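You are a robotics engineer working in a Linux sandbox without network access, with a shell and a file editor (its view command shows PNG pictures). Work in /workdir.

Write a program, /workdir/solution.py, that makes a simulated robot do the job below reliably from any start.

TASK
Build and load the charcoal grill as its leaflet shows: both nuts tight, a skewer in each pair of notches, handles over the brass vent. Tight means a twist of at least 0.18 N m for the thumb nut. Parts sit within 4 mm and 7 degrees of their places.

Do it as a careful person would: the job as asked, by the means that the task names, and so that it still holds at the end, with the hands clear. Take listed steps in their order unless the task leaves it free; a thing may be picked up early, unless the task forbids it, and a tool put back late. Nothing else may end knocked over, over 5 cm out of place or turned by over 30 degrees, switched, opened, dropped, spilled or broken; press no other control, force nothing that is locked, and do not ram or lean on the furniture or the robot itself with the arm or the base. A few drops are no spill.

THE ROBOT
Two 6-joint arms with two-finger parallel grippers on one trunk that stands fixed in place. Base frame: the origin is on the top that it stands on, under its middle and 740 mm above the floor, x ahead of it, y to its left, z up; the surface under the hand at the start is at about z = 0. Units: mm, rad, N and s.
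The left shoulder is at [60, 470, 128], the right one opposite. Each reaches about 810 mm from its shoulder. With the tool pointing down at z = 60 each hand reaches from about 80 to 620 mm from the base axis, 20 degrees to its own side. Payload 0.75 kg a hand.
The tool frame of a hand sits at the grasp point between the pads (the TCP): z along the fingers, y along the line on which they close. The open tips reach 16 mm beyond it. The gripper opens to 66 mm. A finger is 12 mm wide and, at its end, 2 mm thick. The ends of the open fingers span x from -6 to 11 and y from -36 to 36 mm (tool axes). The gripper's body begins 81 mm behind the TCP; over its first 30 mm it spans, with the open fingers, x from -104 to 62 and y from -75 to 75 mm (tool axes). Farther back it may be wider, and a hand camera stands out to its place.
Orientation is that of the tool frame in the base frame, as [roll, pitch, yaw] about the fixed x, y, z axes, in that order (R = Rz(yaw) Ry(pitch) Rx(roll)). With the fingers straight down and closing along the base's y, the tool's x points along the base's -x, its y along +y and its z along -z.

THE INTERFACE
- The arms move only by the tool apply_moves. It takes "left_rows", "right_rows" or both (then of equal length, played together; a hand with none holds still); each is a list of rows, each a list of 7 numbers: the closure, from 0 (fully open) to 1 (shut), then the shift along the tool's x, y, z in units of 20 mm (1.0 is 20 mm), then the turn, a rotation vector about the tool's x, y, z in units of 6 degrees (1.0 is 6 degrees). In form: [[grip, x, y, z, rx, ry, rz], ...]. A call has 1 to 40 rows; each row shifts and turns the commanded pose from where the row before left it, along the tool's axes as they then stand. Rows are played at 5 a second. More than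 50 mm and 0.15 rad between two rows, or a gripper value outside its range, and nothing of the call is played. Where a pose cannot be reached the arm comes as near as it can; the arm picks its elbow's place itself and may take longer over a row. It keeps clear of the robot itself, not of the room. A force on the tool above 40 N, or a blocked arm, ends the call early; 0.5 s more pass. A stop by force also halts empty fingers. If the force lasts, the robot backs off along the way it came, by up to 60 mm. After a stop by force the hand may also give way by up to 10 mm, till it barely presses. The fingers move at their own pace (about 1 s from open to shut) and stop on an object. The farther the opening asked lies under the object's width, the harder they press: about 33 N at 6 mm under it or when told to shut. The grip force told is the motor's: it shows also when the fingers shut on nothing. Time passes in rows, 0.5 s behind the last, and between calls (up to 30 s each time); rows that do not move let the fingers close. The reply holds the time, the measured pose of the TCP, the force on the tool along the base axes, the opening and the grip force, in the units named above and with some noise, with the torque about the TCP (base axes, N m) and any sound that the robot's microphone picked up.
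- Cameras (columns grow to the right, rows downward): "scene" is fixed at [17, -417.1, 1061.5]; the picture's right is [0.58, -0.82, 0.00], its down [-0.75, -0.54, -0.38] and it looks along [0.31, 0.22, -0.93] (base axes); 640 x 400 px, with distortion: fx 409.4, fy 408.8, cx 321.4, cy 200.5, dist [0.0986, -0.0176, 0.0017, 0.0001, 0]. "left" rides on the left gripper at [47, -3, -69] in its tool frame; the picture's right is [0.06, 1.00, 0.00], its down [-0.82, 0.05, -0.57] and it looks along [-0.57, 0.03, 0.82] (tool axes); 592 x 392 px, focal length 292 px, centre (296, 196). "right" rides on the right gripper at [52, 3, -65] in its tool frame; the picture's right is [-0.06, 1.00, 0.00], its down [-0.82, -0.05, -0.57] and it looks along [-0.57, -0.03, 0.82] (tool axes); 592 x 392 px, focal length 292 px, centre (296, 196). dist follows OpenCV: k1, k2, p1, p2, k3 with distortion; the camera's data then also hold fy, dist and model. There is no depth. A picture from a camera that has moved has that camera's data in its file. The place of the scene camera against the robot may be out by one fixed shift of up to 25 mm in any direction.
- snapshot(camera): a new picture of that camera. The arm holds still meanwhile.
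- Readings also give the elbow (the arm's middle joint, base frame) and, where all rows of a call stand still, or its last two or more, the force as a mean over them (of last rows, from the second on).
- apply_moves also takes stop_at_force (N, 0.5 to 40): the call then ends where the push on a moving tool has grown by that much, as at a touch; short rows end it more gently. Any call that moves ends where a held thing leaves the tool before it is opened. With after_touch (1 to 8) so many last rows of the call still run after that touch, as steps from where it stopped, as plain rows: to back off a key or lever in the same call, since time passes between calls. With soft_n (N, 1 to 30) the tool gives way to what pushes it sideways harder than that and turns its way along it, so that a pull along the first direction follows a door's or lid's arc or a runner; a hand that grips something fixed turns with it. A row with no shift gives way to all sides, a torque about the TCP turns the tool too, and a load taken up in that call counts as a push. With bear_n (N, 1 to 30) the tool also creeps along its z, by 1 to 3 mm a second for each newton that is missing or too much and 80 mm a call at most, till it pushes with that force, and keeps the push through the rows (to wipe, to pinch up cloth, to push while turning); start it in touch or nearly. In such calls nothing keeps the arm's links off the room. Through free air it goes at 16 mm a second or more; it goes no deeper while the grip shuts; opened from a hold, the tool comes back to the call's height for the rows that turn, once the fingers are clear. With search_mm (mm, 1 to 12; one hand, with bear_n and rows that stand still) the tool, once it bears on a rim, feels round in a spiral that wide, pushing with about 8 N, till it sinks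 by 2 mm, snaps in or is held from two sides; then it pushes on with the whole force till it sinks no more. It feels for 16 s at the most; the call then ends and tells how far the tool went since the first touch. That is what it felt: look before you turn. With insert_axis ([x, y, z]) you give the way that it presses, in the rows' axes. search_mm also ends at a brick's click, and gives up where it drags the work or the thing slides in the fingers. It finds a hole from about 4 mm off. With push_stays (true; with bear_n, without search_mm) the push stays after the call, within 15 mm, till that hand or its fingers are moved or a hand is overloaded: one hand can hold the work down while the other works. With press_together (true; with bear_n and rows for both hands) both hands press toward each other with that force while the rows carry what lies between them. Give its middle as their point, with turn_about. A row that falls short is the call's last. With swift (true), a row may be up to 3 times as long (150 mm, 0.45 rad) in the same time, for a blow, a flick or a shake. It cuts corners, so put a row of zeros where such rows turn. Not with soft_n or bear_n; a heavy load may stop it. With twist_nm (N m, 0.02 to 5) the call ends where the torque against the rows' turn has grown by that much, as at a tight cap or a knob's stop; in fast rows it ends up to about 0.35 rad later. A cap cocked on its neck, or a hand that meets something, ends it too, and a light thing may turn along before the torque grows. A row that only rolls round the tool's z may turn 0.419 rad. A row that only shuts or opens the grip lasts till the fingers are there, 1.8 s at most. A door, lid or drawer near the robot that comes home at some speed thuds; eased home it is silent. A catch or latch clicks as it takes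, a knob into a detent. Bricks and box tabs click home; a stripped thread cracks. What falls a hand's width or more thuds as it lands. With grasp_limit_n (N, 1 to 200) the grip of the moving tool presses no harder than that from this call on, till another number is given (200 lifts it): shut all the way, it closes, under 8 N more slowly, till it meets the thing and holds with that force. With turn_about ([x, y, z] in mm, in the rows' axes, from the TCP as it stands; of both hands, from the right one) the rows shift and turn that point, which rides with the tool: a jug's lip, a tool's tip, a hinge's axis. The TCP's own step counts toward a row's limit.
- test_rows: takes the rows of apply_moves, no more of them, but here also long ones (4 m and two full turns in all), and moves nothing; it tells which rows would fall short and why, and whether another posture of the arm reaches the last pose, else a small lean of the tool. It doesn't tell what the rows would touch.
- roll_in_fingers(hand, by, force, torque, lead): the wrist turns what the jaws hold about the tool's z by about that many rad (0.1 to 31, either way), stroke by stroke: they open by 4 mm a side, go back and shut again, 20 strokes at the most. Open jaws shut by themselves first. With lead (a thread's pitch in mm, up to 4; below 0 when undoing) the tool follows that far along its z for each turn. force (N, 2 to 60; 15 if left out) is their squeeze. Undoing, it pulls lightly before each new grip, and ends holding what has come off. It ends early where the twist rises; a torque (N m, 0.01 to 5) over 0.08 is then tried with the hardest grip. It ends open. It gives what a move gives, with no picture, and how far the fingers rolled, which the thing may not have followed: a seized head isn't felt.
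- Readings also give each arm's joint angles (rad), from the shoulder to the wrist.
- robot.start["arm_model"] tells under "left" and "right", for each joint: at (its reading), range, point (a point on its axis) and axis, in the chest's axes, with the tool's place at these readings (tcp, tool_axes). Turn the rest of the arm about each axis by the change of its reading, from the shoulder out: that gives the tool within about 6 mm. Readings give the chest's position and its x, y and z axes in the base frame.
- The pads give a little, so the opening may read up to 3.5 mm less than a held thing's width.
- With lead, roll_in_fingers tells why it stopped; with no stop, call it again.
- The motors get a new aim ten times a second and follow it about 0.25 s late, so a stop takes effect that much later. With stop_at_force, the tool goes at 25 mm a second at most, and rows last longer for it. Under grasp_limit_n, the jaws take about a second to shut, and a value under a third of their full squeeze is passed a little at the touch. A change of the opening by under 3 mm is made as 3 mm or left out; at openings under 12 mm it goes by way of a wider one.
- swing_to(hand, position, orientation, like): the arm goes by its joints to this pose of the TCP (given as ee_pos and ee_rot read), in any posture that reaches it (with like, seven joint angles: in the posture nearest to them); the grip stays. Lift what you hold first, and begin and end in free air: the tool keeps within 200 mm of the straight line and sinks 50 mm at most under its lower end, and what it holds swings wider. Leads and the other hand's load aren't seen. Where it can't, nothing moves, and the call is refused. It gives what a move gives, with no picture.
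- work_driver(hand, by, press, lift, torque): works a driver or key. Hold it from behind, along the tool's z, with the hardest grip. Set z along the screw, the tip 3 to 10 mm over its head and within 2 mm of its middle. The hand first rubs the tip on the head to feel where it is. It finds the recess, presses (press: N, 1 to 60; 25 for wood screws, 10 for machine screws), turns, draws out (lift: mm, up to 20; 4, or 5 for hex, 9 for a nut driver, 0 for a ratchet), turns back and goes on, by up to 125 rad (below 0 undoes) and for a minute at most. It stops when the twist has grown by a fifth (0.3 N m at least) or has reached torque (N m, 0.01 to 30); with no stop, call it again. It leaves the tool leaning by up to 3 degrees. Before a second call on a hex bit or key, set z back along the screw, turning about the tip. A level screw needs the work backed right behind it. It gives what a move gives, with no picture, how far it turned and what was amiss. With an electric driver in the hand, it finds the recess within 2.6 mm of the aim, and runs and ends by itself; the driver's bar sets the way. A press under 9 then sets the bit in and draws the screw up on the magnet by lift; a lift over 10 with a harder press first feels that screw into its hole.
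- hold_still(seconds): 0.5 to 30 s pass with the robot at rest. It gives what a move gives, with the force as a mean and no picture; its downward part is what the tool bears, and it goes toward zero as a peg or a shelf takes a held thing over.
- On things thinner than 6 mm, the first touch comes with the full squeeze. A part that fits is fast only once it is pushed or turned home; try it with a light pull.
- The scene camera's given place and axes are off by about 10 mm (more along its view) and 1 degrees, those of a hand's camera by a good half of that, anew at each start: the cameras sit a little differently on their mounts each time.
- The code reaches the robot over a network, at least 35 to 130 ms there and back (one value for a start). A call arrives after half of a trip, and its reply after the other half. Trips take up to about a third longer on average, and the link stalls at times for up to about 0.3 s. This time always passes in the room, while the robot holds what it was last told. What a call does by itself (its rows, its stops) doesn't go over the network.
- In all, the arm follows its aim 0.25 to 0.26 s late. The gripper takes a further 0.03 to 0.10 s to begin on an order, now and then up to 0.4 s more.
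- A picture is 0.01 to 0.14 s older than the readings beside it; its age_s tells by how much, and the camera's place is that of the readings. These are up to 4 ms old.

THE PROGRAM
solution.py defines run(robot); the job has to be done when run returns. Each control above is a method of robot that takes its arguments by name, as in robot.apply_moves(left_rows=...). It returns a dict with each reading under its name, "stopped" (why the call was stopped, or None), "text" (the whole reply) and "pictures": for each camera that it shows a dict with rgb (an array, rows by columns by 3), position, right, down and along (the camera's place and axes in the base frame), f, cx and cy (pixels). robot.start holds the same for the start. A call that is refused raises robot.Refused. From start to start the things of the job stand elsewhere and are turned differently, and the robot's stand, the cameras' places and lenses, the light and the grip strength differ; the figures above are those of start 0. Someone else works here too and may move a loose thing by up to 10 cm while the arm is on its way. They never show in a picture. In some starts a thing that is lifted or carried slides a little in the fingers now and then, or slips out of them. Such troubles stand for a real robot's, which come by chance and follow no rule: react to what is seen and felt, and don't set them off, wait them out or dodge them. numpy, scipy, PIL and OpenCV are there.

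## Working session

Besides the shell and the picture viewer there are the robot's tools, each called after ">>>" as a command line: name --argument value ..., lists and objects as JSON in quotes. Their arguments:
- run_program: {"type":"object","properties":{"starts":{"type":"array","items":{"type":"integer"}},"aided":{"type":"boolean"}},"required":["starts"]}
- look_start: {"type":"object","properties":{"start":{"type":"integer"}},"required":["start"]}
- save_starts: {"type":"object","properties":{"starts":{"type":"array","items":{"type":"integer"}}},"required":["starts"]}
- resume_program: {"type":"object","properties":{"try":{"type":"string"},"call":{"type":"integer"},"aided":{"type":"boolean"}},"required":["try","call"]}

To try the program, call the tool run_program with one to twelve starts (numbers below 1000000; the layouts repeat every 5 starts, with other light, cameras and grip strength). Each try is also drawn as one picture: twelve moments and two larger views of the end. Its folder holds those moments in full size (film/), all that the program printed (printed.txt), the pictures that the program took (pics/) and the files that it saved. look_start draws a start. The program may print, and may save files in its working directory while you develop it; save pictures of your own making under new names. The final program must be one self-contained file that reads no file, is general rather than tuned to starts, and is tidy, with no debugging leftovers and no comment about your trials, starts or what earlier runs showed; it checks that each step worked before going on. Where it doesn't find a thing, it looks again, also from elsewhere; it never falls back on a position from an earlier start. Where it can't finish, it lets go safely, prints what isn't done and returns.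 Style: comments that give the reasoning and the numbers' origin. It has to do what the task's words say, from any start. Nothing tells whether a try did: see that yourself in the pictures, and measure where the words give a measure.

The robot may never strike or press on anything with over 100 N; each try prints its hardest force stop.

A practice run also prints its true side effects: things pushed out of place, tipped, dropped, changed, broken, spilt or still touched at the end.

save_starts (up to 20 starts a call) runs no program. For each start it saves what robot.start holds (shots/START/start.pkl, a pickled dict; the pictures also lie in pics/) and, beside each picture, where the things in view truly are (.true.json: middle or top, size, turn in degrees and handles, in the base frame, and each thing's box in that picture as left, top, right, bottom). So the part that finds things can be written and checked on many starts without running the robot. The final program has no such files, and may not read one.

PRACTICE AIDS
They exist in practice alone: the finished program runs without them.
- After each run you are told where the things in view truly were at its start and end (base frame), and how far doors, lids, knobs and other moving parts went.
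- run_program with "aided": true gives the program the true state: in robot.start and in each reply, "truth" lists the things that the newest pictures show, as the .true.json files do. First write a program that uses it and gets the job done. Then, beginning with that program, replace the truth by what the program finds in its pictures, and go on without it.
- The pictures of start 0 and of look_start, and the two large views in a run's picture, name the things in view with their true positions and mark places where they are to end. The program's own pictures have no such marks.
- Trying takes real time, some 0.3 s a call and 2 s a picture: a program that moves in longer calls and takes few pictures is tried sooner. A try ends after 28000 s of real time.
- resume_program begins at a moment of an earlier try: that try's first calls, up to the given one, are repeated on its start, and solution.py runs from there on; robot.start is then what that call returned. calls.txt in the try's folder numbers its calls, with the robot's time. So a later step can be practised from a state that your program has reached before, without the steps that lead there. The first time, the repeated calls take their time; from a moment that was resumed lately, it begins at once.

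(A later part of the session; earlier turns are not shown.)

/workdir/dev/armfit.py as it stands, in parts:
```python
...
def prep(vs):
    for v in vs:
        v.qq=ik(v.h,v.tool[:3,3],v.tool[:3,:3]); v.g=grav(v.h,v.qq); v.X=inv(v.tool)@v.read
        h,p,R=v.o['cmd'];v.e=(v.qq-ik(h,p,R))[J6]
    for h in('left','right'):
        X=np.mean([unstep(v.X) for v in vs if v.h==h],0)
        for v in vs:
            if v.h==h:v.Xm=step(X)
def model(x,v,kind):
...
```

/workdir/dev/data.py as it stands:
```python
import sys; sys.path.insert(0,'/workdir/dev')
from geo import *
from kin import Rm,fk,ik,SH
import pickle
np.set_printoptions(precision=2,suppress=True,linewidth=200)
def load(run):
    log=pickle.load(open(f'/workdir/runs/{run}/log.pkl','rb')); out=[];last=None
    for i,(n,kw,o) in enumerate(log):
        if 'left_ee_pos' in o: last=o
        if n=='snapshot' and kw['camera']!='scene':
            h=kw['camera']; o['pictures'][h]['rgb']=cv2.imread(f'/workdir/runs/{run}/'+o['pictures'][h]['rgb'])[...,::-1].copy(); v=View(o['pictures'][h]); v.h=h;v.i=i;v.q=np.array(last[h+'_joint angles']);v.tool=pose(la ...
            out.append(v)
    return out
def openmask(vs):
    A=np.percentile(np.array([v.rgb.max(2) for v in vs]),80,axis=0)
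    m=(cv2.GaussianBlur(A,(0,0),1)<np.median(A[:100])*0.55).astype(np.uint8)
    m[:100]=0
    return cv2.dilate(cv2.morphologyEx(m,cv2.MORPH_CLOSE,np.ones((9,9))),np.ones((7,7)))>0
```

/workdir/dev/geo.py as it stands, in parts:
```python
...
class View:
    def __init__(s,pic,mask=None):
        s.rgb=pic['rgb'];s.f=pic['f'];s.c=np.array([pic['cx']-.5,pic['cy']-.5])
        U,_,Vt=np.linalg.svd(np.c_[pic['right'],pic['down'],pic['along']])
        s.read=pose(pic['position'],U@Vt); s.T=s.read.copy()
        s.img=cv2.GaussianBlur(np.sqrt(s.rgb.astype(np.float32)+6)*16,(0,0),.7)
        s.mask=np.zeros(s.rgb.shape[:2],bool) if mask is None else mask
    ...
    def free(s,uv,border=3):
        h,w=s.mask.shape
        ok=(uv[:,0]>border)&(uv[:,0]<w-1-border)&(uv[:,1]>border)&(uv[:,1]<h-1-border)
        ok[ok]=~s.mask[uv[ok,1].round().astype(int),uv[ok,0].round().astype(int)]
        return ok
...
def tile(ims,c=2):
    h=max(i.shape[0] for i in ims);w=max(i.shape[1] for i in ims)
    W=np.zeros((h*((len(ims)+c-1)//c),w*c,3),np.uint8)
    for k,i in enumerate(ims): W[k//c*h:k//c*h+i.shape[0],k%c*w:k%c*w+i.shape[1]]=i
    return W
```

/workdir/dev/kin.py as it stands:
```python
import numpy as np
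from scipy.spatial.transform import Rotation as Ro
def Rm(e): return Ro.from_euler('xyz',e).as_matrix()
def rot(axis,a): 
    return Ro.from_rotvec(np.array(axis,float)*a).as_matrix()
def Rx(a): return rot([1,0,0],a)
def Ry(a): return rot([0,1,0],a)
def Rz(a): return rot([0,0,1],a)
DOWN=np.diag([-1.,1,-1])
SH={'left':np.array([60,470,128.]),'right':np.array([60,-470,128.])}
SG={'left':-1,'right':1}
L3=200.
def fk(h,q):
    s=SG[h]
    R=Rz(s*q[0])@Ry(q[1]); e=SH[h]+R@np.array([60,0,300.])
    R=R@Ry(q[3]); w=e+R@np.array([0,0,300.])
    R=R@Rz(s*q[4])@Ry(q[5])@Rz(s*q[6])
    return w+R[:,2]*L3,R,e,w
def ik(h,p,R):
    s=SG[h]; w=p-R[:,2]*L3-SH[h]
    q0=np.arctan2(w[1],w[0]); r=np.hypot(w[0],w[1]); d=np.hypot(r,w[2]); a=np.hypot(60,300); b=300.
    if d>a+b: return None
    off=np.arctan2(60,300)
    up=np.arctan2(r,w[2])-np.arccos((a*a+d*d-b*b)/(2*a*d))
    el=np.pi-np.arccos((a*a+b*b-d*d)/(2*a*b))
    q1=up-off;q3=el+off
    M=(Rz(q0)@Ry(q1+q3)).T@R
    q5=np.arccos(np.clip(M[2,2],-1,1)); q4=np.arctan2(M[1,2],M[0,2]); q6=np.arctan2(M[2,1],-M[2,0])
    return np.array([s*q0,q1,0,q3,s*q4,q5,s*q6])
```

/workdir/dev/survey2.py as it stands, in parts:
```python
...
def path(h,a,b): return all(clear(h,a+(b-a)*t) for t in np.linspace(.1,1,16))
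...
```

View /workdir/v/a.png

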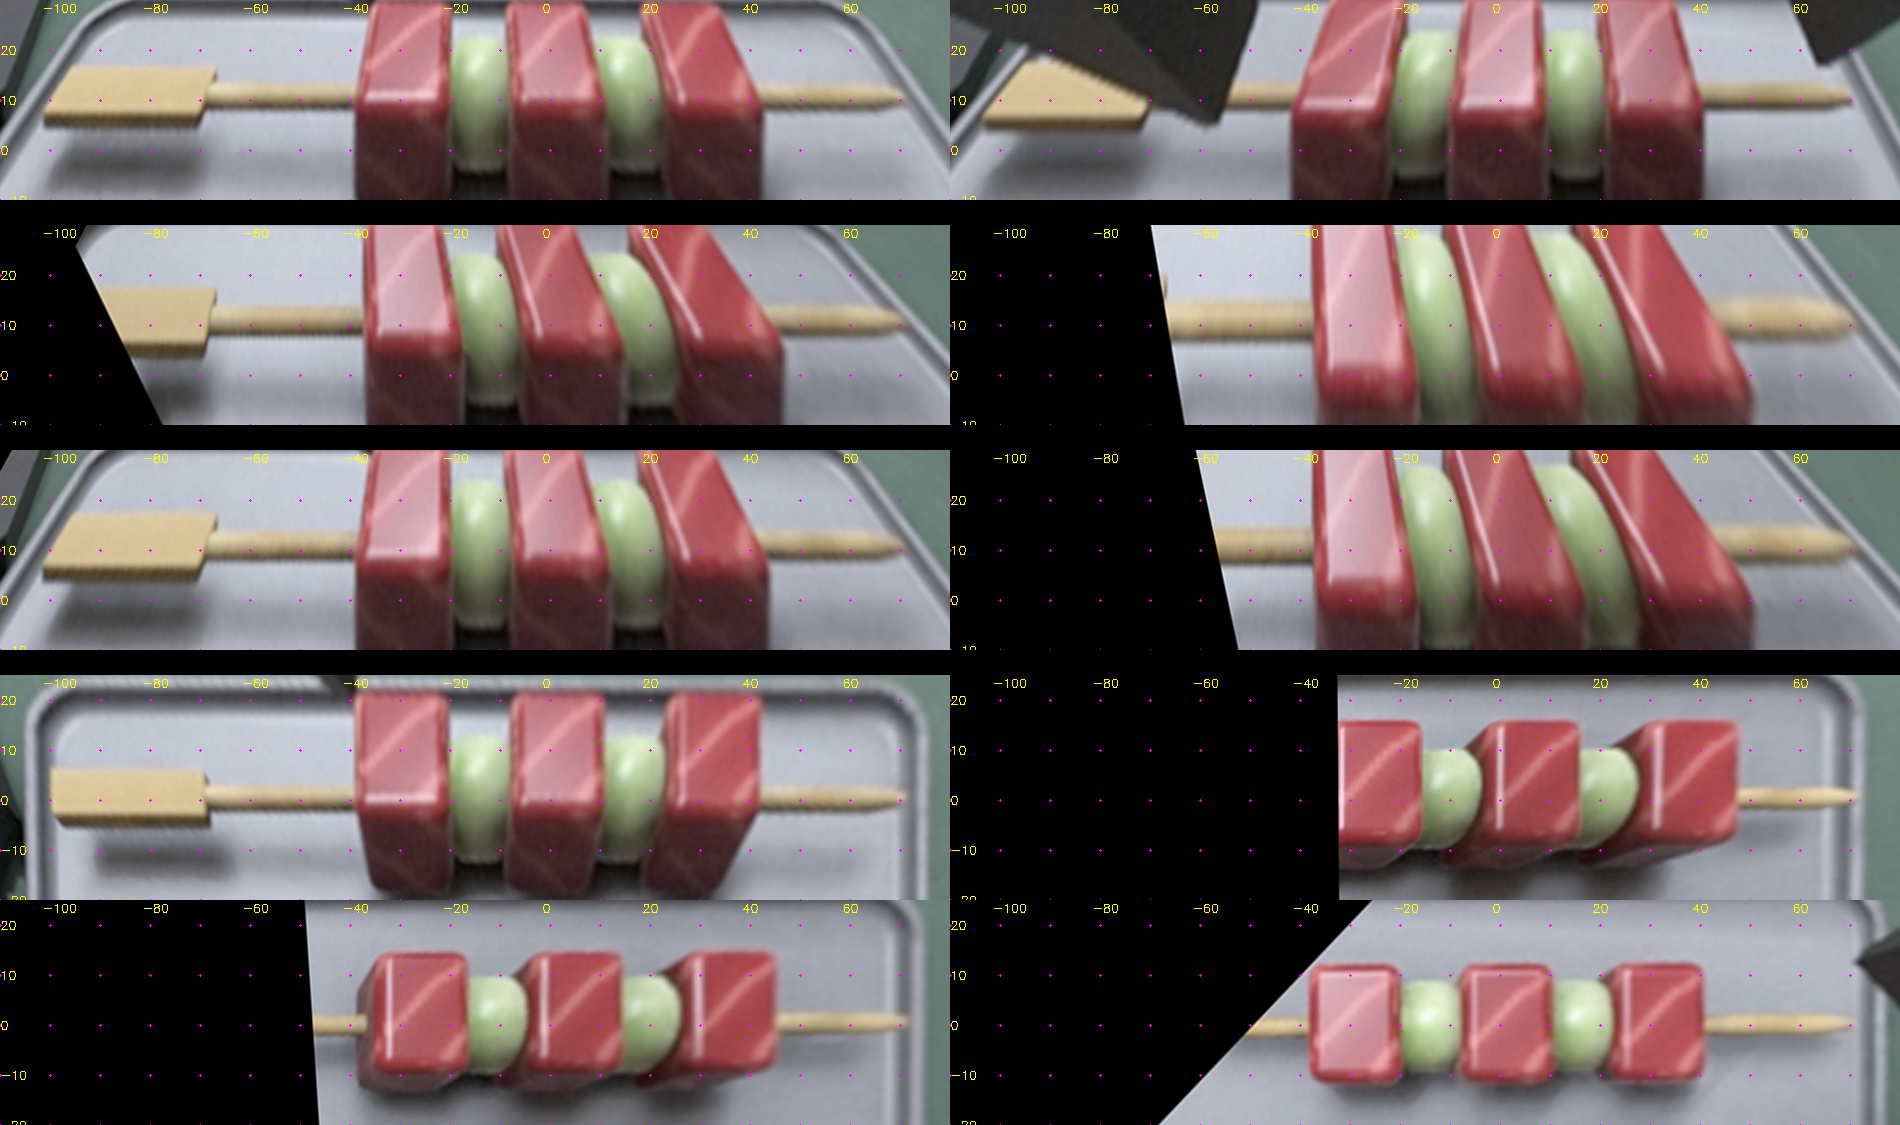

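```bash
mkdir -p /workdir/src && cd /workdir/src && cat > 10_geo.py <<'E'
import itertools

import cv2
import numpy as np
from scipy.spatial import ConvexHull
from scipy.spatial.transform import Rotation

DEG = np.pi / 180
norm = np.linalg.norm


# ---------------------------------------------------------------- geometry
# A pose is a 4 x 4 matrix in mm. A step is a shift and a rotation vector.

def pose(p=(0, 0, 0), R=np.eye(3)):
    T = np.eye(4)
    T[:3, 3], T[:3, :3] = p, R
    return T


def inv(T):
    return pose(-T[:3, :3].T @ T[:3, 3], T[:3, :3].T)


def carry(T, points):
    return np.asarray(points, float) @ T[:3, :3].T + T[:3, 3]


def shift(x=0, y=0, z=0):
    return pose((x, y, z))


def turn(x=0, y=0, z=0):
    return pose(R=cv2.Rodrigues(np.array([x, y, z], float))[0])


def flat(x, y, z=0, yaw=0):
    return shift(x, y, z) @ turn(z=yaw)


def step(d):
    return shift(*d[:3]) @ turn(*d[3:])


def between(A, B):
    """The step, in A's axes, that leads from pose A to pose B."""
    T = inv(A) @ B
    return np.r_[T[:3, 3], Rotation.from_matrix(T[:3, :3]).as_rotvec()]


def yaw_of(T):
    return np.arctan2(T[1, 0], T[0, 0])


def unit(v):
    return v / (norm(v, axis=-1, keepdims=True) + 1e-12)


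def box(x0, x1, y0, y1, z0, z1):
    return np.array(list(itertools.product((x0, x1), (y0, y1), (z0, z1))), float)


def loft(*layers):
    """Corners of a solid through level rectangles (x0, x1, y0, y1, z)."""
    return np.vstack([box(*layer, layer[4])[::2] for layer in layers])


def lathe(x, y, *rings, sides=16):
    """Corners of an upright round solid through rings (radius, z)."""
    angles = np.arange(sides) * 2 * np.pi / sides
    return np.array([[x + r * np.cos(a), y + r * np.sin(a), z] for r, z in rings for a in angles])


class Shape:
    """A union of convex solids, with points sampled along its true edges."""

    def __init__(self, solids, spacing=3.0):
        self.solids = solids
        self.planes, self.spheres, samples = [], [], []
        for k, corners in enumerate(solids):
            hull = ConvexHull(corners)
            faces = hull.equations
            self.planes.append(np.unique(faces.round(5), axis=0))
            self.spheres.append(self.sphere(corners))
            for a, neighbours in enumerate(hull.neighbors):
                for j, b in enumerate(neighbours):
                    if b < a or faces[a, :3] @ faces[b, :3] > 0.9999:
                        continue
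                    p, q = corners[np.delete(hull.simplices[a], j)]
                    n = max(1, round(norm(q - p) / spacing))
                    samples += [[*(p + (q - p) * t), *unit(q - p), *faces[a, :3], *faces[b, :3], k]
                                for t in (np.arange(n) + 0.5) / n]
        samples = np.array(samples)
        points, _, left, right, owner = np.split(samples, [3, 6, 9, 12], axis=1)
        # An edge is false where another solid covers it or continues one of its faces.
        for k, planes in enumerate(self.planes):
            for probe in (points + 0.3 * left - 0.1 * right, points + 0.3 * right - 0.1 * left):
                covered = (probe @ planes[:, :3].T + planes[:, 3] < 0.02).all(1)
                owner[covered & (owner[:, 0] != k)] = -1
        self.points, self.along, self.left, self.right, _ = np.split(
            samples[owner[:, 0] >= 0], [3, 6, 9, 12], axis=1)
        # Facets of a round surface show only where they form its outline.
        self.smooth = (self.left * self.right).sum(1) > 0.8
        self.corners = np.vstack(solids)
        self.centre, self.radius = self.sphere(self.corners)

    @staticmethod
    def sphere(corners):
        centre = (corners.min(0) + corners.max(0)) / 2
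        return centre, norm(corners - centre, axis=1).max()

    def hides(self, eye, points, margin):
        """Which of the points (own frame) lie behind the shape, grown by margin."""
        length = norm(points - eye, axis=1)
        rays = (points - eye) / length[:, None]

        def near(centre, radius):
            t = rays @ (centre - eye)
            return (norm(centre - eye) ** 2 - t * t < (radius + margin) ** 2) & (t - radius < length)

        hidden = np.zeros(len(points), bool)
        if near(self.centre, self.radius).any():
            for planes, sphere in zip(self.planes, self.spheres):
                i = np.nonzero(near(*sphere) & ~hidden)[0]
                if len(i):
                    slope = rays[i] @ planes[:, :3].T + 1e-12
                    t = -(planes[:, :3] @ eye + planes[:, 3] - margin) / slope
                    enter = np.where(slope < 0, t, 0).max(1)
                    leave = np.where(slope > 0, t, 1e9).min(1)
                    hidden[i] = (enter < leave - 0.1) & (enter < length[i] - 0.6 - 3 * max(margin, 0))
        return hidden

    def distance(self, points):
        """A lower bound on each point's distance from the shape; below 0 inside."""
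        return np.min([(points @ p[:, :3].T + p[:, 3]).max(1) for p in self.planes], axis=0)
E
cat > 20_parts.py <<'E'


# ---------------------------------------------------------------- the kit
# Sizes are those of the kit's parts, in mm. Each part's frame lies under its middle.

def case_solids():
    solids = [box(-110.5, 110.5, -65.5, 65.5, 12, FLOOR),
              loft((-87.7, 87.7, -42.7, 42.7, FLOOR), (-87.7, 87.7, -42.7, 42.7, HEARTH - 2.2),
                   (-86.2, 86.2, -41.2, 41.2, HEARTH))]
    for s in (-1, 1):
        solids += [loft(*[(-110.5, 110.5, s * 65.5, s * y, z) for y, z in ((62.5, 12), (62.5, 61.5), (63.8, RIM))]),
                   loft(*[(s * 110.5, s * x, -65.5, 65.5, z) for x, z in ((107.5, 12), (107.5, 61.5), (108.8, RIM))]),
                   box(s * 110.5, s * 136, -13.6, 13.6, 12, 21),
                   lathe(s * STUD_X, 0, (6.05, 21), (6.05, BRICK_TOP)),
                   lathe(s * STUD_X, 0, (2.5, BRICK_TOP), (2.5, STUD_TOP), sides=12)]
    return solids


def grate_solids():
    solids = []
    for s in (-1, 1):
        solids += [box(-86.5, 86.5, s * 34, s * 41.5, 0, 8), box(s * 79, s * 86.5, -34, 34, 0, 8)]
        solids += [box(s * x - 1.75, s * x + 1.75, -34, 34, 0, 18) for x in (17.5, 37.5, 72.5)]
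        solids += [box(s * x - 2.75, s * x + 2.75, -34, 34, 0, 8) for x in (5.5, 27.5, 49.5, 60.5)]
    return solids


def log_solids():
    section = ((15, 13), (-15, 13), (7.5, 0), (-7.5, 0), (7.5, 26), (-7.5, 26))
    return [np.array([[x, y, z] for x in (-34.7, 34.7) for y, z in section])]


def clamp_solids():
    """Length along x; the hole lies toward -y and the pins toward +y."""
    solids = [box(-66.3, 66.3, -27.5, 27.5, 12, 15)]
    for s in (-1, 1):
        solids += [box(s * 63.3, s * 66.3, -27.5, 27.5, 0, 12),
                   lathe(s * PIN_Y, 15.5, (2.5, 15), (2.5, 25.5), (1.7, 27), sides=12)]
    return solids


def rest_solids():
    solids = [box(-88, 88, -7, 7, 0, 12)]
    solids += [box(s * 88, s * 104, t * 3.4, t * 7, 0, 12) for s in (-1, 1) for t in (-1, 1)]
    gaps = (-90, *NOTCHES, 90)
    return solids + [loft((a + 3, b - 3, -3, 3, 12), (a + 8, b - 8, -3, 3, 20)) for a, b in zip(gaps, gaps[1:])]


def skewer_solids():
    """The frame lies under the middle cube; the handle points toward -x."""
    def rod(radius, x0, x1):
        return lathe(0, 10.5, (radius, x0), (radius, x1), sides=12)[:, [2, 0, 1]]

    return ([box(x - 8.75, x + 8.75, -10.6, 10.6, 0.5, 20.5) for x in (-28.5, 0, 28.5)]
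            + [rod(8.7, -20, 20), rod(2, -69, 69), box(-99, -69, -4.5, 4.5, 9, 12)])


FLOOR, HEARTH, RIM, BRICK_TOP, STUD_TOP = 17.5, 41.5, 63.5, 95.5, 107.5
STUD_X, PIN_Y, NOTCHES = 125, 54, (-63, -21, 21, 63)
SHAPES = {
    "case": Shape(case_solids(), 4),
    "long brick": Shape([box(-53, 53, -9, 9, 0, 78)]),
    "short brick": Shape([box(-43, 43, -9, 9, 0, 78)]),
    "grate": Shape(grate_solids(), 5),
    "log": Shape(log_solids()),
    "clamp": Shape(clamp_solids()),
    "nut": Shape([lathe(0, 0, (12.8, 0), (12.8, 13), (10.2, 16), sides=32)]),
    "rest": Shape(rest_solids()),
    "skewer": Shape(skewer_solids()),
}
E
cat > /workdir/dev/t_sift.py <<'E'
import sys,time; sys.path.insert(0,'/workdir/dev')
from armfit import *
for st in range(20,25):
    vs=load(f'009_start{st}');out=[]
    for h,n in(('right',28),('left',26)):
        R=[v for v in vs if v.h==h][:n];m=openmask(R)
        for v in R: v.mask=m
        out+=R[::2]
    vs=out;prep(vs);t=time.time()
    S=cv2.SIFT_create(500,contrastThreshold=.02)
    for v in vs:
        k,v.d=S.detectAndCompute(cv2.cvtColor(v.img.astype(np.uint8),cv2.COLOR_RGB2GRAY),(~v.mask).astype(np.uint8));uv=np.array([p.pt for p in k]);r=np.c_[(uv-v.c)/v.f,np.ones(len(uv))];v.r=r/np.linalg.norm(r,axis=1)[:,None]
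        v.d=np.sqrt(v.d/v.d.sum(1)[:,None])
    M=[]
    for a in range(len(vs)):
        for b in range(a):
            D=2-2*vs[a].d@vs[b].d.T;j=D.argmin(1);s=np.partition(D,1,axis=1);i=np.nonzero((s[:,0]<.55*s[:,1])&(D.argmin(0)[j]==np.arange(len(j))))[0]
            M+=[[a,b,*vs[a].r[k],*vs[b].r[j[k]]] for k in i]
    M=np.array(M);A,B=M[:,0].astype(int),M[:,1].astype(int)
    def res(x):
        T=np.array([model(x[18*(v.h=='left'):][:18],v,'qB')[0] for v in vs])
        ra=np.einsum('nij,nj->ni',T[A,:3,:3],M[:,2:5]);rb=np.einsum('nij,nj->ni',T[B,:3,:3],M[:,5:8]);t=T[B,:3,3]-T[A,:3,3]
        na=np.cross(t,ra);nb=np.cross(t,rb)
        return (na*rb).sum(1)/np.sqrt((na**2).sum(1)+(nb**2).sum(1))*290
    x=np.zeros(36);sg=np.tile([4]*6+[6]*3+[.8]*3+[5]*3+[1.5]*3,2)
    for c in(30,20,10,5,3,2,1.5,1,1,1):
        e=res(x);J=np.array([(res(x+d*.01)-e)/.01 for d in np.eye(36)]).T;w=1/(1+(e/c)**2)**2/c**2
        x-=np.linalg.solve(J.T@(J*w[:,None])+np.diag(1/sg**2),J.T@(w*e)+x/sg**2)
    ok=np.abs(res(x))<1.5
    print(st,len(M),ok.sum(),np.bincount(np.r_[A[ok],B[ok]]),round(time.time()-t,1));print(x.reshape(2,18))
E
cd /workdir/dev; export OMP_NUM_THREADS=1 OPENBLAS_NUM_THREADS=1; python t_sift.py
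```

```text
20 2702 1198 [ 28  81 183 109  41 136  50 182 121  32 110  24  77  82 244 194 226  62  32  73  14  62  50  20 105  32  26] 1.9
[[-2.99  0.52 -0.85  6.38  1.38 -4.75  0.87 -2.67  3.29  0.19 -0.55 -0.12 -0.41  0.41 -1.39  0.45  0.61 -0.37]
 [ 0.5  -0.57 -2.17  1.67 -2.7   0.85 -0.88  2.67 -3.28  0.37  0.55 -0.03  6.24  6.68  0.46  0.67  0.25 -0.3 ]]
21 2483 869 [ 27  72  82  76  43 106  52 109  72  35  51  15  52  56 141 132 168  44  55  60  12  86  49  15  80  10  38] 1.9
[[-0.62 -0.41  0.85 -0.04  0.53 -2.72  0.1  -1.25  3.07  0.13  0.66 -0.02 -0.89 -1.87 -8.15 -0.19 -0.09 -0.49]
 [-0.18  0.25 -0.08  3.2  -1.6  -2.77 -0.1   1.26 -3.08  0.39 -0.66  0.01 -0.6   0.04 -1.56 -0.56 -0.75 -0.02]]
22 2631 984 [ 66  78 138 115  25 108  19 125  87  12 115  10  25  46 289 182 256  20  28  22   6  25  24   7  70  34  36] 2.0
[[ 2.63  0.15 -1.38 -6.39  1.52  1.96 -0.65 -1.13 -0.68 -0.14  0.22  0.11  0.22  0.13 -8.05  0.59 -0.29  0.12]
 [ 0.02 -0.19 -0.15 -1.21  3.08  2.4   0.65  1.13  0.69  0.03 -0.22  0.01  0.13 -1.45 -9.52  0.24  0.92  0.22]]
23 3061 1259 [ 37  96 179 156  69 168  44 210 136  22  85   8  54  57 174 145 211  82  39  99  11 125  59  16 159  30  47] 1.9
[[ 0.69  2.05 -0.85 -5.4   0.57 -1.09 -0.23  0.41 -0.09  0.07 -0.85  0.03 -2.61 -2.38 -2.29 -0.36 -0.09 -0.12]
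 [-0.44 -0.63 -0.39  3.63 -3.38  0.97  0.21 -0.4   0.12 -0.08  0.85 -0.    0.81 -4.16 -3.64 -0.83  0.32  0.01]]
24 2948 1201 [ 21  66 186 132  49 122  41 198  99  21 114  14  75  78 227 186 224  70  53  73  16  68  28  12 138  24  67] 1.9
[[-2.45 -0.98  0.78  6.44 -0.1   3.72  0.81 -1.58 -0.8   0.01 -0.05 -0.1  -2.4   6.41 12.98 -0.93 -0.07  0.73]
 [ 1.1   0.52 -0.65 -1.81 -1.55  0.23 -0.8   1.58  0.79 -0.15  0.05 -0.03  3.03 -1.36 11.95  1.09  0.22 -0.04]]
```

```bash
cd /workdir/src && cat > 30_kin.py <<'E'


# ---------------------------------------------------------------- arm geometry
# Six joints: waist, shoulder, elbow, forearm roll, wrist pitch, wrist roll. The link
# lengths are those of the robot's arm model. Poses here are relative to the shoulder.

UPPER_ARM, FOREARM, HAND = np.array([60.0, 0, 300]), 300.0, 200.0
DOWN = turn(y=np.pi)


def links(q):
    """The frames of upper arm, forearm, forearm roll, wrist and tool."""
    upper = turn(z=q[0]) @ turn(y=q[1])
    fore = upper @ shift(*UPPER_ARM) @ turn(y=q[2])
    roll = fore @ turn(z=q[3])
    wrist = roll @ shift(z=FOREARM) @ turn(y=q[4])
    return upper, fore, roll, wrist, wrist @ shift(z=HAND) @ turn(z=q[5])


def joints(T):
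    """Joint angles of a tool pose, with the elbow up; out of reach the arm is stretched."""
    wrist = T[:3, 3] - HAND * T[:3, 2]
    a, b, d = norm(UPPER_ARM), FOREARM, norm(wrist)
    kink = np.arctan2(UPPER_ARM[0], UPPER_ARM[2])
    waist = np.arctan2(wrist[1], wrist[0])
    shoulder = (np.arctan2(norm(wrist[:2]), wrist[2]) - kink
                - np.arccos(np.clip((a * a + d * d - b * b) / (2 * a * d), -1, 1)))
    elbow = np.pi + kink - np.arccos(np.clip((a * a + b * b - d * d) / (2 * a * b), -1, 1))
    M = inv(turn(z=waist) @ turn(y=shoulder + elbow)) @ T
    return np.array([waist, shoulder, elbow, np.arctan2(M[1, 2], M[0, 2]),
                     np.arccos(np.clip(M[2, 2], -1, 1)), np.arctan2(M[2, 1], -M[2, 0])])


def weight_torques(q, load=0.0):
    """Gravity's torque on each joint in N m, from rough link masses and a load in kg."""
    upper, fore, roll, wrist, tool = links(q)
    masses = [(0.79, carry(upper, 0.68 * UPPER_ARM)), (0.33, carry(fore, (0, 0, 120))),
              (0.41, carry(roll, (0, 0, 240))), (0.12, carry(wrist, (0, 0, 45))),
              (0.62, carry(tool, (-20, 0, -110))), (load, tool[:3, 3])]
    torques = np.zeros(6)
    for j, (frame, column) in enumerate(((upper, 1), (fore, 1), (roll, 2), (wrist, 1), (tool, 2))):
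        lever = sum(kg * (centre - frame[:3, 3]) for kg, centre in masses[j:])
        torques[j + 1] = 0.00981 * (lever[0] * frame[1, column] - lever[1] * frame[0, column])
    return torques


class Calibration:
    """Maps an arm's readings to where its tool and camera truly are.

    The unknowns are six joint zeros, the stand's pose, the camera's pose on its mount and
    how far each joint bends per N m. SPREAD is their size before anything is seen, after
    the tolerances stated for the robot.
    """

    SPREAD = np.r_[[0.04] * 6, [6] * 3, [0.008] * 3, [5] * 3, [0.012] * 3, [0.004] * 6]

    def __init__(self, shoulder, mount):
        self.shoulder, self.mount = shoulder, mount
        self.errors = np.zeros(len(self.SPREAD))

    def read_joints(self, reading):
        return joints(inv(self.shoulder) @ reading)

    def read_pose(self, q):
        return self.shoulder @ links(q)[-1]

    def bend(self, q, errors):
        return errors[:6] + errors[18:24] * weight_torques(q)

    def tool(self, q, change=0):
        errors = self.errors + change
        return self.shoulder @ step(errors[6:12]) @ links(q + self.bend(q, errors))[-1]

    def camera_in_tool(self, change=0):
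        return self.mount @ step((self.errors + change)[12:18])

    def camera(self, q, change=0):
        return self.tool(q, change) @ self.camera_in_tool(change)

    def camera_slopes(self, q):
        """The camera's step per unit of each unknown."""
        here = self.camera(q)
        changes = np.diag(self.SPREAD * 0.01)
        return np.array([between(here, self.camera(q, c)) / c.sum() for c in changes]).T

    def joints_for(self, T):
        """The joint readings at which the tool truly has pose T."""
        q = joints(inv(self.shoulder @ step(self.errors[6:12])) @ T)
        return q - self.bend(q - self.bend(q, self.errors), self.errors)
E
cat > 40_view.py <<'E'


# ---------------------------------------------------------------- measuring in pictures

FIXED = np.array([1e-3] * 3 + [1e-6] * 3)
RESTING = np.array([20, 20, 0.02, 2e-4, 2e-4, 0.3])  # free to slide and turn on its support


class Body:
    """One thing of the kit and where it is believed to be."""

    def __init__(self, kind, T):
        self.kind, self.shape, self.T = kind, SHAPES[kind], T


class View:
    """A hand camera's picture with the camera's pose T."""

    def __init__(self, picture, calibration):
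        self.rgb, self.f = np.asarray(picture["rgb"]), picture["f"]
        self.centre = np.array([picture["cx"], picture["cy"]]) - 0.5
        self.calibration = calibration
        self.q = calibration.read_joints(self.stated_pose(picture) @ inv(calibration.mount))
        self.T = calibration.camera(self.q)
        # The square root evens out edge contrast between dark and bright parts.
        self.image = cv2.GaussianBlur(np.sqrt(self.rgb.astype(np.float32) + 6) * 16, (0, 0), 0.7)
        self.mask = np.zeros(self.rgb.shape[:2], np.uint8)

    @staticmethod
    def stated_pose(picture):
        u, _, vt = np.linalg.svd(np.c_[picture["right"], picture["down"], picture["along"]])
        return pose(picture["position"], u @ vt)

    def pixels(self, seen):
        return seen[..., :2] / np.maximum(seen[..., 2:], 1) * self.f + self.centre

    def project(self, points):
        return self.pixels(carry(inv(self.T), points))

    def clear(self, uv, border=3, mask=None):
        """Which pixels lie in the picture and are not masked."""
        mask = self.mask if mask is None else mask
        ok = ((uv > border) & (uv < np.array(mask.shape[::-1]) - 1 - border)).all(-1)
        column, row = uv[ok].round().astype(int).T
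        ok[ok] = mask[row, column] == 0
        return ok

    def silhouette(self, solids, T, grow):
        mask = np.zeros_like(self.mask)
        for corners in solids:
            seen = carry(inv(self.T) @ T, corners)
            ahead, behind = seen[seen[:, 2] > 5], seen[seen[:, 2] <= 5]
            if len(ahead):
                cuts = [a + (b - a) * (a[2] - 5) / (a[2] - b[2]) for a in ahead for b in behind]
                outline = self.pixels(np.vstack([ahead, *cuts])).round().astype(np.int32)
                cv2.fillConvexPoly(mask, cv2.convexHull(outline), 1)
        return cv2.dilate(mask, np.ones((2 * grow + 1,) * 2, np.uint8))

    def visible(self, body, scene):
        """Indices of the body's edge points that this picture should show."""
        shape, eye = body.shape, carry(inv(body.T), self.T[:3, 3])
        rays = unit(shape.points - eye)
        left, right = (rays * shape.left).sum(1) < 0, (rays * shape.right).sum(1) < 0
        seen = carry(inv(self.T) @ body.T, shape.points)
        i = np.nonzero(np.where(shape.smooth, left != right, left | right) & (seen[:, 2] > 25)
                       & (np.abs((rays * shape.along).sum(1)) < 0.97) & self.clear(self.pixels(seen)))[0]
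        if len(i):
            i = i[~shape.hides(eye, shape.points[i], -0.05)]
        for other in scene:
            if len(i) and other is not body:
                back = inv(other.T)
                i = i[~other.shape.hides(carry(back, self.T[:3, 3]), carry(back @ body.T, shape.points[i]), 0.3)]
        return i


class Edges:
    """What a picture shows across a body's expected edges, to `reach` pixels either side."""

    def __init__(self, view, body, index, reach):
        self.reach, self.index = reach, index
        M = inv(view.T) @ body.T
        points = body.shape.points[index]
        seen = carry(M, points)
        uv = view.pixels(seen)
        along = unit(view.pixels(carry(M, points + 0.2 * body.shape.along[index])) - uv)
        across = np.c_[-along[:, 1], along[:, 0]]

        # Contrast in half-pixel steps, averaged over three lines side by side.
        line = uv[:, None] + 0.5 * np.arange(-2 * reach - 1, 2 * reach + 2)[:, None] * across[:, None]
        colour = sum(cv2.remap(view.image, (line + k * along[:, None]).astype(np.float32), None,
                               cv2.INTER_LINEAR, borderMode=cv2.BORDER_REPLICATE) for k in (-1.5, 0, 1.5)) / 3
        self.contrast = norm(colour[:, 2:] - colour[:, :-2], axis=2) / 3 ** 0.5 * view.clear(line[:, 1:-1], 1)

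        # Peaks above the grain, placed to a fraction of a pixel by a parabola.
        a, b, c = self.contrast[:, :-2], self.contrast[:, 1:-1], self.contrast[:, 2:]
        peak = (b >= a) & (b > c) & (b > 2.5) & (a > 0) & (c > 0)
        place = np.arange(1, 4 * reach) + 0.5 * (a - c) / np.minimum(a - 2 * b + c, -1e-6)
        self.offsets = np.where(peak, place / 2 - reach, 0)
        self.strength = np.where(peak, np.minimum(b, 15) / 15, 0)

        # How far each point moves across its edge per step of the body or of the camera.
        slope = np.c_[across, -(across * seen[:, :2]).sum(1) / seen[:, 2]] * view.f / seen[:, 2:]
        self.by_camera = -np.c_[slope, np.cross(seen, slope)]
        slope = slope @ M[:3, :3]
        self.by_body = np.c_[slope, np.cross(points, slope)]

    def match(self, expected, width):
        """Each point's best peak near the expected offset, and a weight for it."""
        weights = self.strength / (1 + ((self.offsets.T - expected).T / width) ** 2) ** 2
        rows, best = np.arange(len(weights)), weights.argmax(1)
        return self.offsets[rows, best], weights[rows, best]


COARSE_TO_FINE = ((7, 3.0), (4, 1.5), (3, 0.7))  # search reach and match width in pixels
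STEADY = np.array([0.3] * 3 + [0.001] * 3)  # what a calibrated camera pose may still be off by


def fit(views, scene, free, landmarks=(), calibrations=(), slack=STEADY, stages=COARSE_TO_FINE):
    """Adjusts poses till the bodies' edges lie on those in the pictures.

    `free` maps a body to how far it may be off, in its own axes. Landmarks stay put and
    steady the cameras, each of which may differ by `slack` from its calibrated pose. The
    calibrations given are refined along with the bodies.
    """
    spreads = [*free.values(), *[c.SPREAD for c in calibrations]]
    ends = np.cumsum([0] + [len(s) for s in spreads])
    slot = {item: slice(a, b) for item, a, b in zip([*free, *calibrations], ends, ends[1:])}
    stiffness = 1 / np.concatenate([[], *spreads]) ** 2
    anchors = {body: body.T for body in free}
    shown = [[(b, view.visible(b, scene)) for b in [*free, *landmarks]] for view in views]
    for reach, width in stages:
        drift = np.concatenate([[], *[between(anchors[b], b.T) for b in free], *[c.errors for c in calibrations]])
        terms = []
        for view, bodies in zip(views, shown):
            # Each view's unknowns are the shared ones followed by its own camera step.
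            tie = np.c_[np.zeros((6, ends[-1])), np.eye(6)]
            if view.calibration in calibrations:
                tie[:, slot[view.calibration]] = -view.calibration.camera_slopes(view.q)
            terms.append((tie / slack[:, None], between(view.T, view.calibration.camera(view.q)) / slack,
                          [(b, Edges(view, b, i, reach)) for b, i in bodies if len(i)]))
        shared, own = np.zeros(ends[-1]), np.zeros((len(views), 6))
        for _ in range(5):
            H, g, blocks = np.diag(stiffness), -stiffness * drift, []
            for (tie, gap, seen), camera_step in zip(terms, own):
                A, b = tie.T @ tie, tie.T @ gap
                for body, edges in seen:
                    columns, J = np.arange(ends[-1], ends[-1] + 6), edges.by_camera
                    if body in free:
                        columns, J = np.r_[slot[body], columns], np.c_[edges.by_body, J]
                    offsets, weights = edges.match(J @ np.r_[shared, camera_step][columns], width)
                    A[np.ix_(columns, columns)] += J.T * weights @ J
                    b[columns] += J.T @ (weights * offsets)
                block = np.linalg.solve(A[-6:, -6:], np.c_[A[-6:, :-6], b[-6:]])
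                H += A[:-6, :-6] - A[:-6, -6:] @ block[:, :-1]
                g += b[:-6] - A[:-6, -6:] @ block[:, -1]
                blocks.append(block)
            shared = np.linalg.solve(H, g)
            own = [block[:, -1] - block[:, :-1] @ shared for block in blocks]
        for view, camera_step in zip(views, own):
            view.T = view.T @ step(camera_step)
        for body in free:
            body.T = body.T @ step(shared[slot[body]])
        for calibration in calibrations:
            calibration.errors = calibration.errors + shared[slot[calibration]]


def support(views, scene, body):
    """The share of the body's expected edge points that the pictures show, and their number."""
    found = []
    for view in views:
        index = view.visible(body, scene)
        if len(index):
            found.extend(Edges(view, body, index, 3).match(0, 1.5)[1] > 0.17)
    return (np.mean(found) if found else 0.0), len(found)


def calibrate_by_features(views, calibrations):
    """A first calibration that needs no known thing: rays to matching spots must meet."""
    sift, features = cv2.SIFT_create(500, contrastThreshold=0.02), []
    for view in views:
        spots, codes = sift.detectAndCompute(cv2.convertScaleAbs(view.image.mean(2)), 1 - view.mask)
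        if len(spots) > 1:
            uv = np.array([s.pt for s in spots])
            rays = unit(np.c_[(uv - view.centre) / view.f, np.ones(len(uv))])
            features.append((views.index(view), rays, np.sqrt(codes / codes.sum(1, keepdims=True))))
    pairs = []
    for (a, rays_a, codes_a), (b, rays_b, codes_b) in itertools.combinations(features, 2):
        unlike = 1 - codes_a @ codes_b.T
        best, ranked = unlike.argmin(1), np.partition(unlike, 1, axis=1)
        good = (ranked[:, 0] < 0.55 * ranked[:, 1]) & (unlike.argmin(0)[best] == np.arange(len(best)))
        pairs += [[a, b, *rays_a[k], *rays_b[best[k]]] for k in np.nonzero(good)[0]]
    pairs = np.array(pairs).reshape(-1, 8)
    first, second = pairs[:, :2].astype(int).T

    def misses(errors):
        change = dict(zip(calibrations, errors.reshape(len(calibrations), -1)))
        T = np.array([v.calibration.camera(v.q, change[v.calibration]) for v in views])
        ray_a = np.einsum("nij,nj->ni", T[first, :3, :3], pairs[:, 2:5])
        ray_b = np.einsum("nij,nj->ni", T[second, :3, :3], pairs[:, 5:8])
        baseline = T[second, :3, 3] - T[first, :3, 3]
        plane_a, plane_b = np.cross(baseline, ray_a), np.cross(baseline, ray_b)
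        return views[0].f * (plane_a * ray_b).sum(1) / np.sqrt((plane_a ** 2 + plane_b ** 2).sum(1) + 1e-9)

    spread = np.tile(Calibration.SPREAD, len(calibrations))
    x = np.zeros(len(spread))
    for width in (30, 20, 10, 5, 3, 2, 1.5, 1, 1, 1):
        miss = misses(x * spread)
        if width in (30, 5, 1.5):
            J = np.array([(misses((x + 0.01 * d) * spread) - miss) / 0.01 for d in np.eye(len(x))]).T
        weights = 1 / (width + miss ** 2 / width) ** 2
        x -= np.linalg.solve(J.T * weights @ J + np.eye(len(x)), J.T @ (weights * miss) + x)
    for calibration, change in zip(calibrations, (x * spread).reshape(len(calibrations), -1)):
        calibration.errors = calibration.errors + change
    for view in views:
        view.T = view.calibration.camera(view.q)
E
cat > /workdir/dev/build.py <<'E'
import glob,os
def build(out='/workdir/dev/sol.py'):
    s=''.join(open(f).read() for f in sorted(glob.glob('/workdir/src/[0-9]*.py')))
    if not os.path.exists(out) or open(out).read()!=s: open(out,'w').write(s)
if __name__=='__main__':
    import sys; build(*sys.argv[1:])
E
cat > /workdir/dev/h.py <<'E'
import os;os.environ['OMP_NUM_THREADS']=os.environ['OPENBLAS_NUM_THREADS']='1'
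import sys,pickle,json,time; sys.path.insert(0,'/workdir/dev')
import build;build.build()
import sol
from sol import *
cv2.setNumThreads(1)
np.set_printoptions(precision=2,suppress=True,linewidth=200)
def reading(o,h): return pose(o[h+'_ee_pos'],Rotation.from_euler('xyz',o[h+'_ee_rot']).as_matrix())
def load(run):
    log=pickle.load(open(f'/workdir/runs/{run}/log.pkl','rb'));s=log[0][2];out=[]
    C={h:Calibration(shift(60,470 if h=='left' else -470,128),inv(reading(s,h))@View.stated_pose(s['pictures'][h])) for h in('right','left')}
    for i,(n,kw,o) in enumerate(log):
        if 'left_ee_pos' in o: last=o
        if n=='snapshot' and kw['camera']!='scene':
            h=kw['camera'];p=o['pictures'][h];p['rgb']=cv2.imread(f'/workdir/runs/{run}/'+p['rgb'])[...,::-1].copy()
            v=View(p,C[h]);v.h=h;v.i=i;v.opening=last[h+'_opening'];out.append(v)
    return out,C,log
NAMES={'grill case':'case','long firebrick':'long brick','short firebrick':'short brick','fire grate':'grate','charcoal log':'log','brick clamp':'clamp','skewer rest':'rest','tuna skewer':'skewer'}
def tobody(t):
    k=NAMES[t['name']];T=flat(*t['centre'][:2],t['foot_top_z'][0],(t['yaw']+(90 if k in('log','clamp','skewer') else 0))*DEG)
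    return Body(k,T@shift(15) if k=='skewer' else T)
def truth(st):
    D={}
    for s in range(st%5,20,5):
        for c in('scene','left','right'):
            for t in json.load(open(f'/workdir/shots/{s}/pics/000_{c}.true.json'))['things']:
                if t['name'] in NAMES: D[(t['name'],*t['centre'])]=t
    return [tobody(t) for t in D.values()]
def gam(rgb,g=1.3): return np.clip((rgb/255.)**(1/g)*255,0,255).astype(np.uint8)
def draw(v,scene,scale=1.5,g=1.3,only=None):
    im=gam(v.rgb,g);im[(v.mask>0)&(cv2.erode(v.mask,np.ones((3,3)))==0)]=(0,255,255)
    im=cv2.resize(im,None,fx=scale,fy=scale,interpolation=cv2.INTER_CUBIC)
    for b in only or scene:
        i=v.visible(b,scene)
        for u in (v.project(carry(b.T,b.shape.points[i]))+.5)*scale-.5: cv2.circle(im,(int(u[0]*16),int(u[1]*16)),10,(255,0,255),-1,cv2.LINE_AA,4)
    return im
def save(im,f='/workdir/v/a.png'): cv2.imwrite(f,np.ascontiguousarray(im[...,::-1]))
def tile(ims,c=2):
    h=max(i.shape[0] for i in ims);w=max(i.shape[1] for i in ims)
    W=np.zeros((h*((len(ims)+c-1)//c),w*c,3),np.uint8)
    for k,i in enumerate(ims): W[k//c*h:k//c*h+i.shape[0],k%c*w:k%c*w+i.shape[1]]=i
    return W
def st6(d): return np.r_[d[:3],np.degrees(d[3:])]
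E
cat > /workdir/dev/t1.py <<'E'
from h import *
from data import openmask
for st in map(int,sys.argv[1:]):
    vs,C,log=load(f'009_start{st}');V=[]
    for h,n in(('right',28),('left',26)):
        R=[v for v in vs if v.h==h][:n];m=openmask(R).astype(np.uint8)
        for v in R: v.mask=m
        V+=R
    t=time.time();cs=list(C.values());calibrate_by_features(V[::2],cs);print(time.time()-t)
    for v in V:v.T=v.calibration.camera(v.q)
    B=truth(st);T0=[b.T for b in B]
    # find the common offset of this frame on the case
    best=[]
    for b in B[:7]:
        T=b.T;sc=[]
        for d in itertools.product((-8,0,8),(-8,0,8)):
            b.T=shift(*d)@T;fit(V[::3],B,{b:np.array([20,20,8,.01,.01,.1])},stages=((14,6),(7,3),(4,1.5)));sc.append((support(V[::3],B,b)[0],b.T))
        s,b.T=max(sc,key=lambda a:a[0]);best.append(b.T[:3,3]-T[:3,3]);b.T=T
    d=np.median(best,0);print(d)
    for c in cs:c.errors[6:9]-=d
    for v in V:v.T=v.calibration.camera(v.q)
    t=time.time()
    for stg in (((10,5),(7,3),(5,2)),COARSE_TO_FINE): fit(V,B,{b:RESTING*([1,1,100,100,100,1] if b.kind=='skewer' else 1) for b in B},calibrations=cs,stages=stg,slack=STEADY)
    print(time.time()-t)
    print([(b.kind[:6],round(float(support(V,B,b)[0]),2)) for b in B])
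    for c in cs: print(c.errors*np.r_[[100]*6,[1]*3,[100]*3,[1]*3,[100]*3,[100]*6])
    for v in V: fit([v],B,{},B,slack=STEADY*10,stages=((3,1),(3,.7)))
    E=np.array([st6(between(v.calibration.camera(v.q),v.T)) for v in V]);print(np.median(np.abs(E),0),np.percentile(np.abs(E),90,axis=0))
    Hs=[]
    for v in V:
        H=np.zeros((6,6))
        for b in B:
            i=v.visible(b,B)
            if len(i): e=Edges(v,b,i,3);H+=e.by_camera.T*e.match(0,.7)[1]@e.by_camera
        Hs.append(H)
    pickle.dump(dict(err={h:c.errors for h,c in C.items()},B=[(b.kind,b.T) for b in B],T=[v.T for v in V],H=Hs,q=[v.q for v in V],h=[v.h for v in V],mount={h:c.mount for h,c in C.items()}),open(f'/workdir/dev/cal{st}.pkl','wb'))
E
cd /workdir/dev; (python t1.py 20 21 22 > o1.txt 2>&1 &  python t1.py 23 24 > o2.txt 2>&1; wait); cat o1.txt o2.txt
```

```text
2.6422603130340576
[ 5.68 -1.6   0.48]
6.701373815536499
[('case', 0.88), ('long b', 0.89), ('long b', 0.92), ('long b', 0.89), ('long b', 0.94), ('short ', 0.96), ('short ', 0.95), ('grate', 0.9), ('log', 0.87), ('log', 0.88), ('log', 0.87), ('clamp', 0.91), ('clamp', 0.9), ('rest', 0.9), ('rest', 0.87), ('skewer', 0.91)]
[-2.79  0.13 -0.34  6.43  1.36 -4.89 -0.59 -2.2   2.54  0.06  0.43 -0.11 -0.    0.2  -1.65  0.25  0.46 -0.22  0.   -0.02 -0.09 -0.05  0.05 -0.04]
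[-0.57 -0.41 -1.79 -1.76 -3.13 -1.03 -3.16  3.74 -0.8   0.46  1.1  -0.03  6.23  6.38  1.21  0.66  0.26 -0.15  0.   -0.01  0.02 -0.05  0.1   0.16]
[0.28 0.37 0.24 0.06 0.06 0.04] [0.95 1.16 0.51 0.19 0.16 0.08]
2.4846816062927246
[ 0.14 -2.69 -2.76]
7.326504230499268
[('case', 0.84), ('long b', 0.93), ('long b', 0.92), ('long b', 0.87), ('long b', 0.92), ('short ', 0.95), ('short ', 0.88), ('grate', 0.9), ('log', 0.79), ('log', 0.82), ('log', 0.79), ('clamp', 0.91), ('clamp', 0.9), ('rest', 0.88), ('rest', 0.89), ('skewer', 0.91), ('grate', 0.9)]
[-0.54 -0.25  0.21  0.15  0.45 -2.99  0.98 -0.16  4.58 -0.81  0.57 -0.02 -0.27 -1.88 -8.35 -0.25 -0.15 -0.43  0.   -0.09  0.09 -0.24 -0.05 -0.03]
[ 0.71  0.7   0.37 -3.24 -2.02  3.03 -1.54  1.8   1.64 -0.26 -1.    0.03  0.42  0.37  0.01 -0.28 -0.9  -0.31  0.    0.02  0.02  0.1  -0.03  0.04]
[0.43 0.31 0.31 0.07 0.06 0.04] [0.81 0.85 0.7  0.13 0.14 0.11]
2.5434937477111816
[-2.81 -1.   -2.27]
8.370139598846436
[('case', 0.89), ('long b', 0.89), ('long b', 0.93), ('long b', 0.9), ('long b', 0.93), ('short ', 0.97), ('short ', 0.95), ('grate', 0.95), ('log', 0.91), ('log', 0.93), ('clamp', 0.94), ('clamp', 0.9), ('rest', 0.89), ('rest', 0.92), ('skewer', 0.93), ('skewer', 0.93), ('long b', 0.9), ('short ', 0.97), ('log', 0.92), ('rest', 0.89), ('rest', 0.92)]
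[ 2.4   0.05 -0.31 -6.23  0.88  1.99 -0.3   0.25  2.65 -0.88  0.38  0.1  -0.84 -0.96 -7.25  0.38  0.02  0.26  0.   -0.02 -0.14  0.    0.26  0.02]
[  0.05  -0.42  -0.88   1.29   3.55  -2.85   1.79  -2.43   2.46   0.38   0.59  -0.    -0.13   0.09 -11.56   0.23   0.94   0.35   0.    -0.01   0.22   0.17   0.15   0.06]
[0.32 0.28 0.22 0.06 0.07 0.04] [0.94 1.11 0.53 0.2  0.16 0.12]
2.7462263107299805
[ 5.25 -3.87 -2.4 ]
7.787191867828369
[('case', 0.82), ('long b', 0.87), ('long b', 0.87), ('long b', 0.87), ('long b', 0.92), ('short ', 0.92), ('short ', 0.93), ('grate', 0.65), ('log', 0.78), ('log', 0.82), ('log', 0.82), ('clamp', 0.92), ('clamp', 0.89), ('rest', 0.84), ('rest', 0.86), ('skewer', 0.86), ('log', 0.78), ('log', 0.81), ('rest', 0.86)]
[ 0.81  1.83 -1.06 -5.16  0.3  -1.39  1.31  2.67  5.36 -0.89 -0.62  0.04 -2.81 -3.46 -1.09 -0.45  0.02 -0.05  0.   -0.08  0.13 -0.25 -0.04 -0.07]
[ 0.99 -0.78 -1.46 -3.69 -3.21 -1.1  -2.1   0.75  1.94  0.13  1.13  0.04  0.94 -2.92 -4.27 -0.67  0.33  0.08  0.    0.    0.22  0.13 -0.14  0.16]
[0.4  0.44 0.3  0.06 0.08 0.07] [1.16 1.1  0.96 0.19 0.21 0.18]
2.426607608795166
[ 1.98  0.67 -1.77]
6.984046697616577
[('case', 0.88), ('long b', 0.91), ('long b', 0.89), ('long b', 0.9), ('short ', 0.96), ('short ', 0.92), ('grate', 0.95), ('log', 0.93), ('log', 0.91), ('log', 0.89), ('clamp', 0.91), ('clamp', 0.92), ('rest', 0.92), ('rest', 0.91), ('skewer', 0.93), ('skewer', 0.94), ('long b', 0.91)]
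[-2.49 -0.2   1.1   6.59 -0.13  3.87  1.07 -1.28  3.64 -0.08  0.34 -0.1  -2.6   7.13 12.79 -0.79  0.21  0.66  0.   -0.05 -0.17 -0.11  0.1   0.06]
[-0.89 -0.17 -0.44  1.71 -1.75 -0.26 -1.68  1.62  1.04  0.3   0.36 -0.04  2.29 -1.72 11.74  0.81  0.46  0.22  0.   -0.    0.03 -0.21 -0.08  0.13]
[0.33 0.35 0.22 0.05 0.05 0.04] [0.74 0.94 0.47 0.16 0.12 0.1 ]
```

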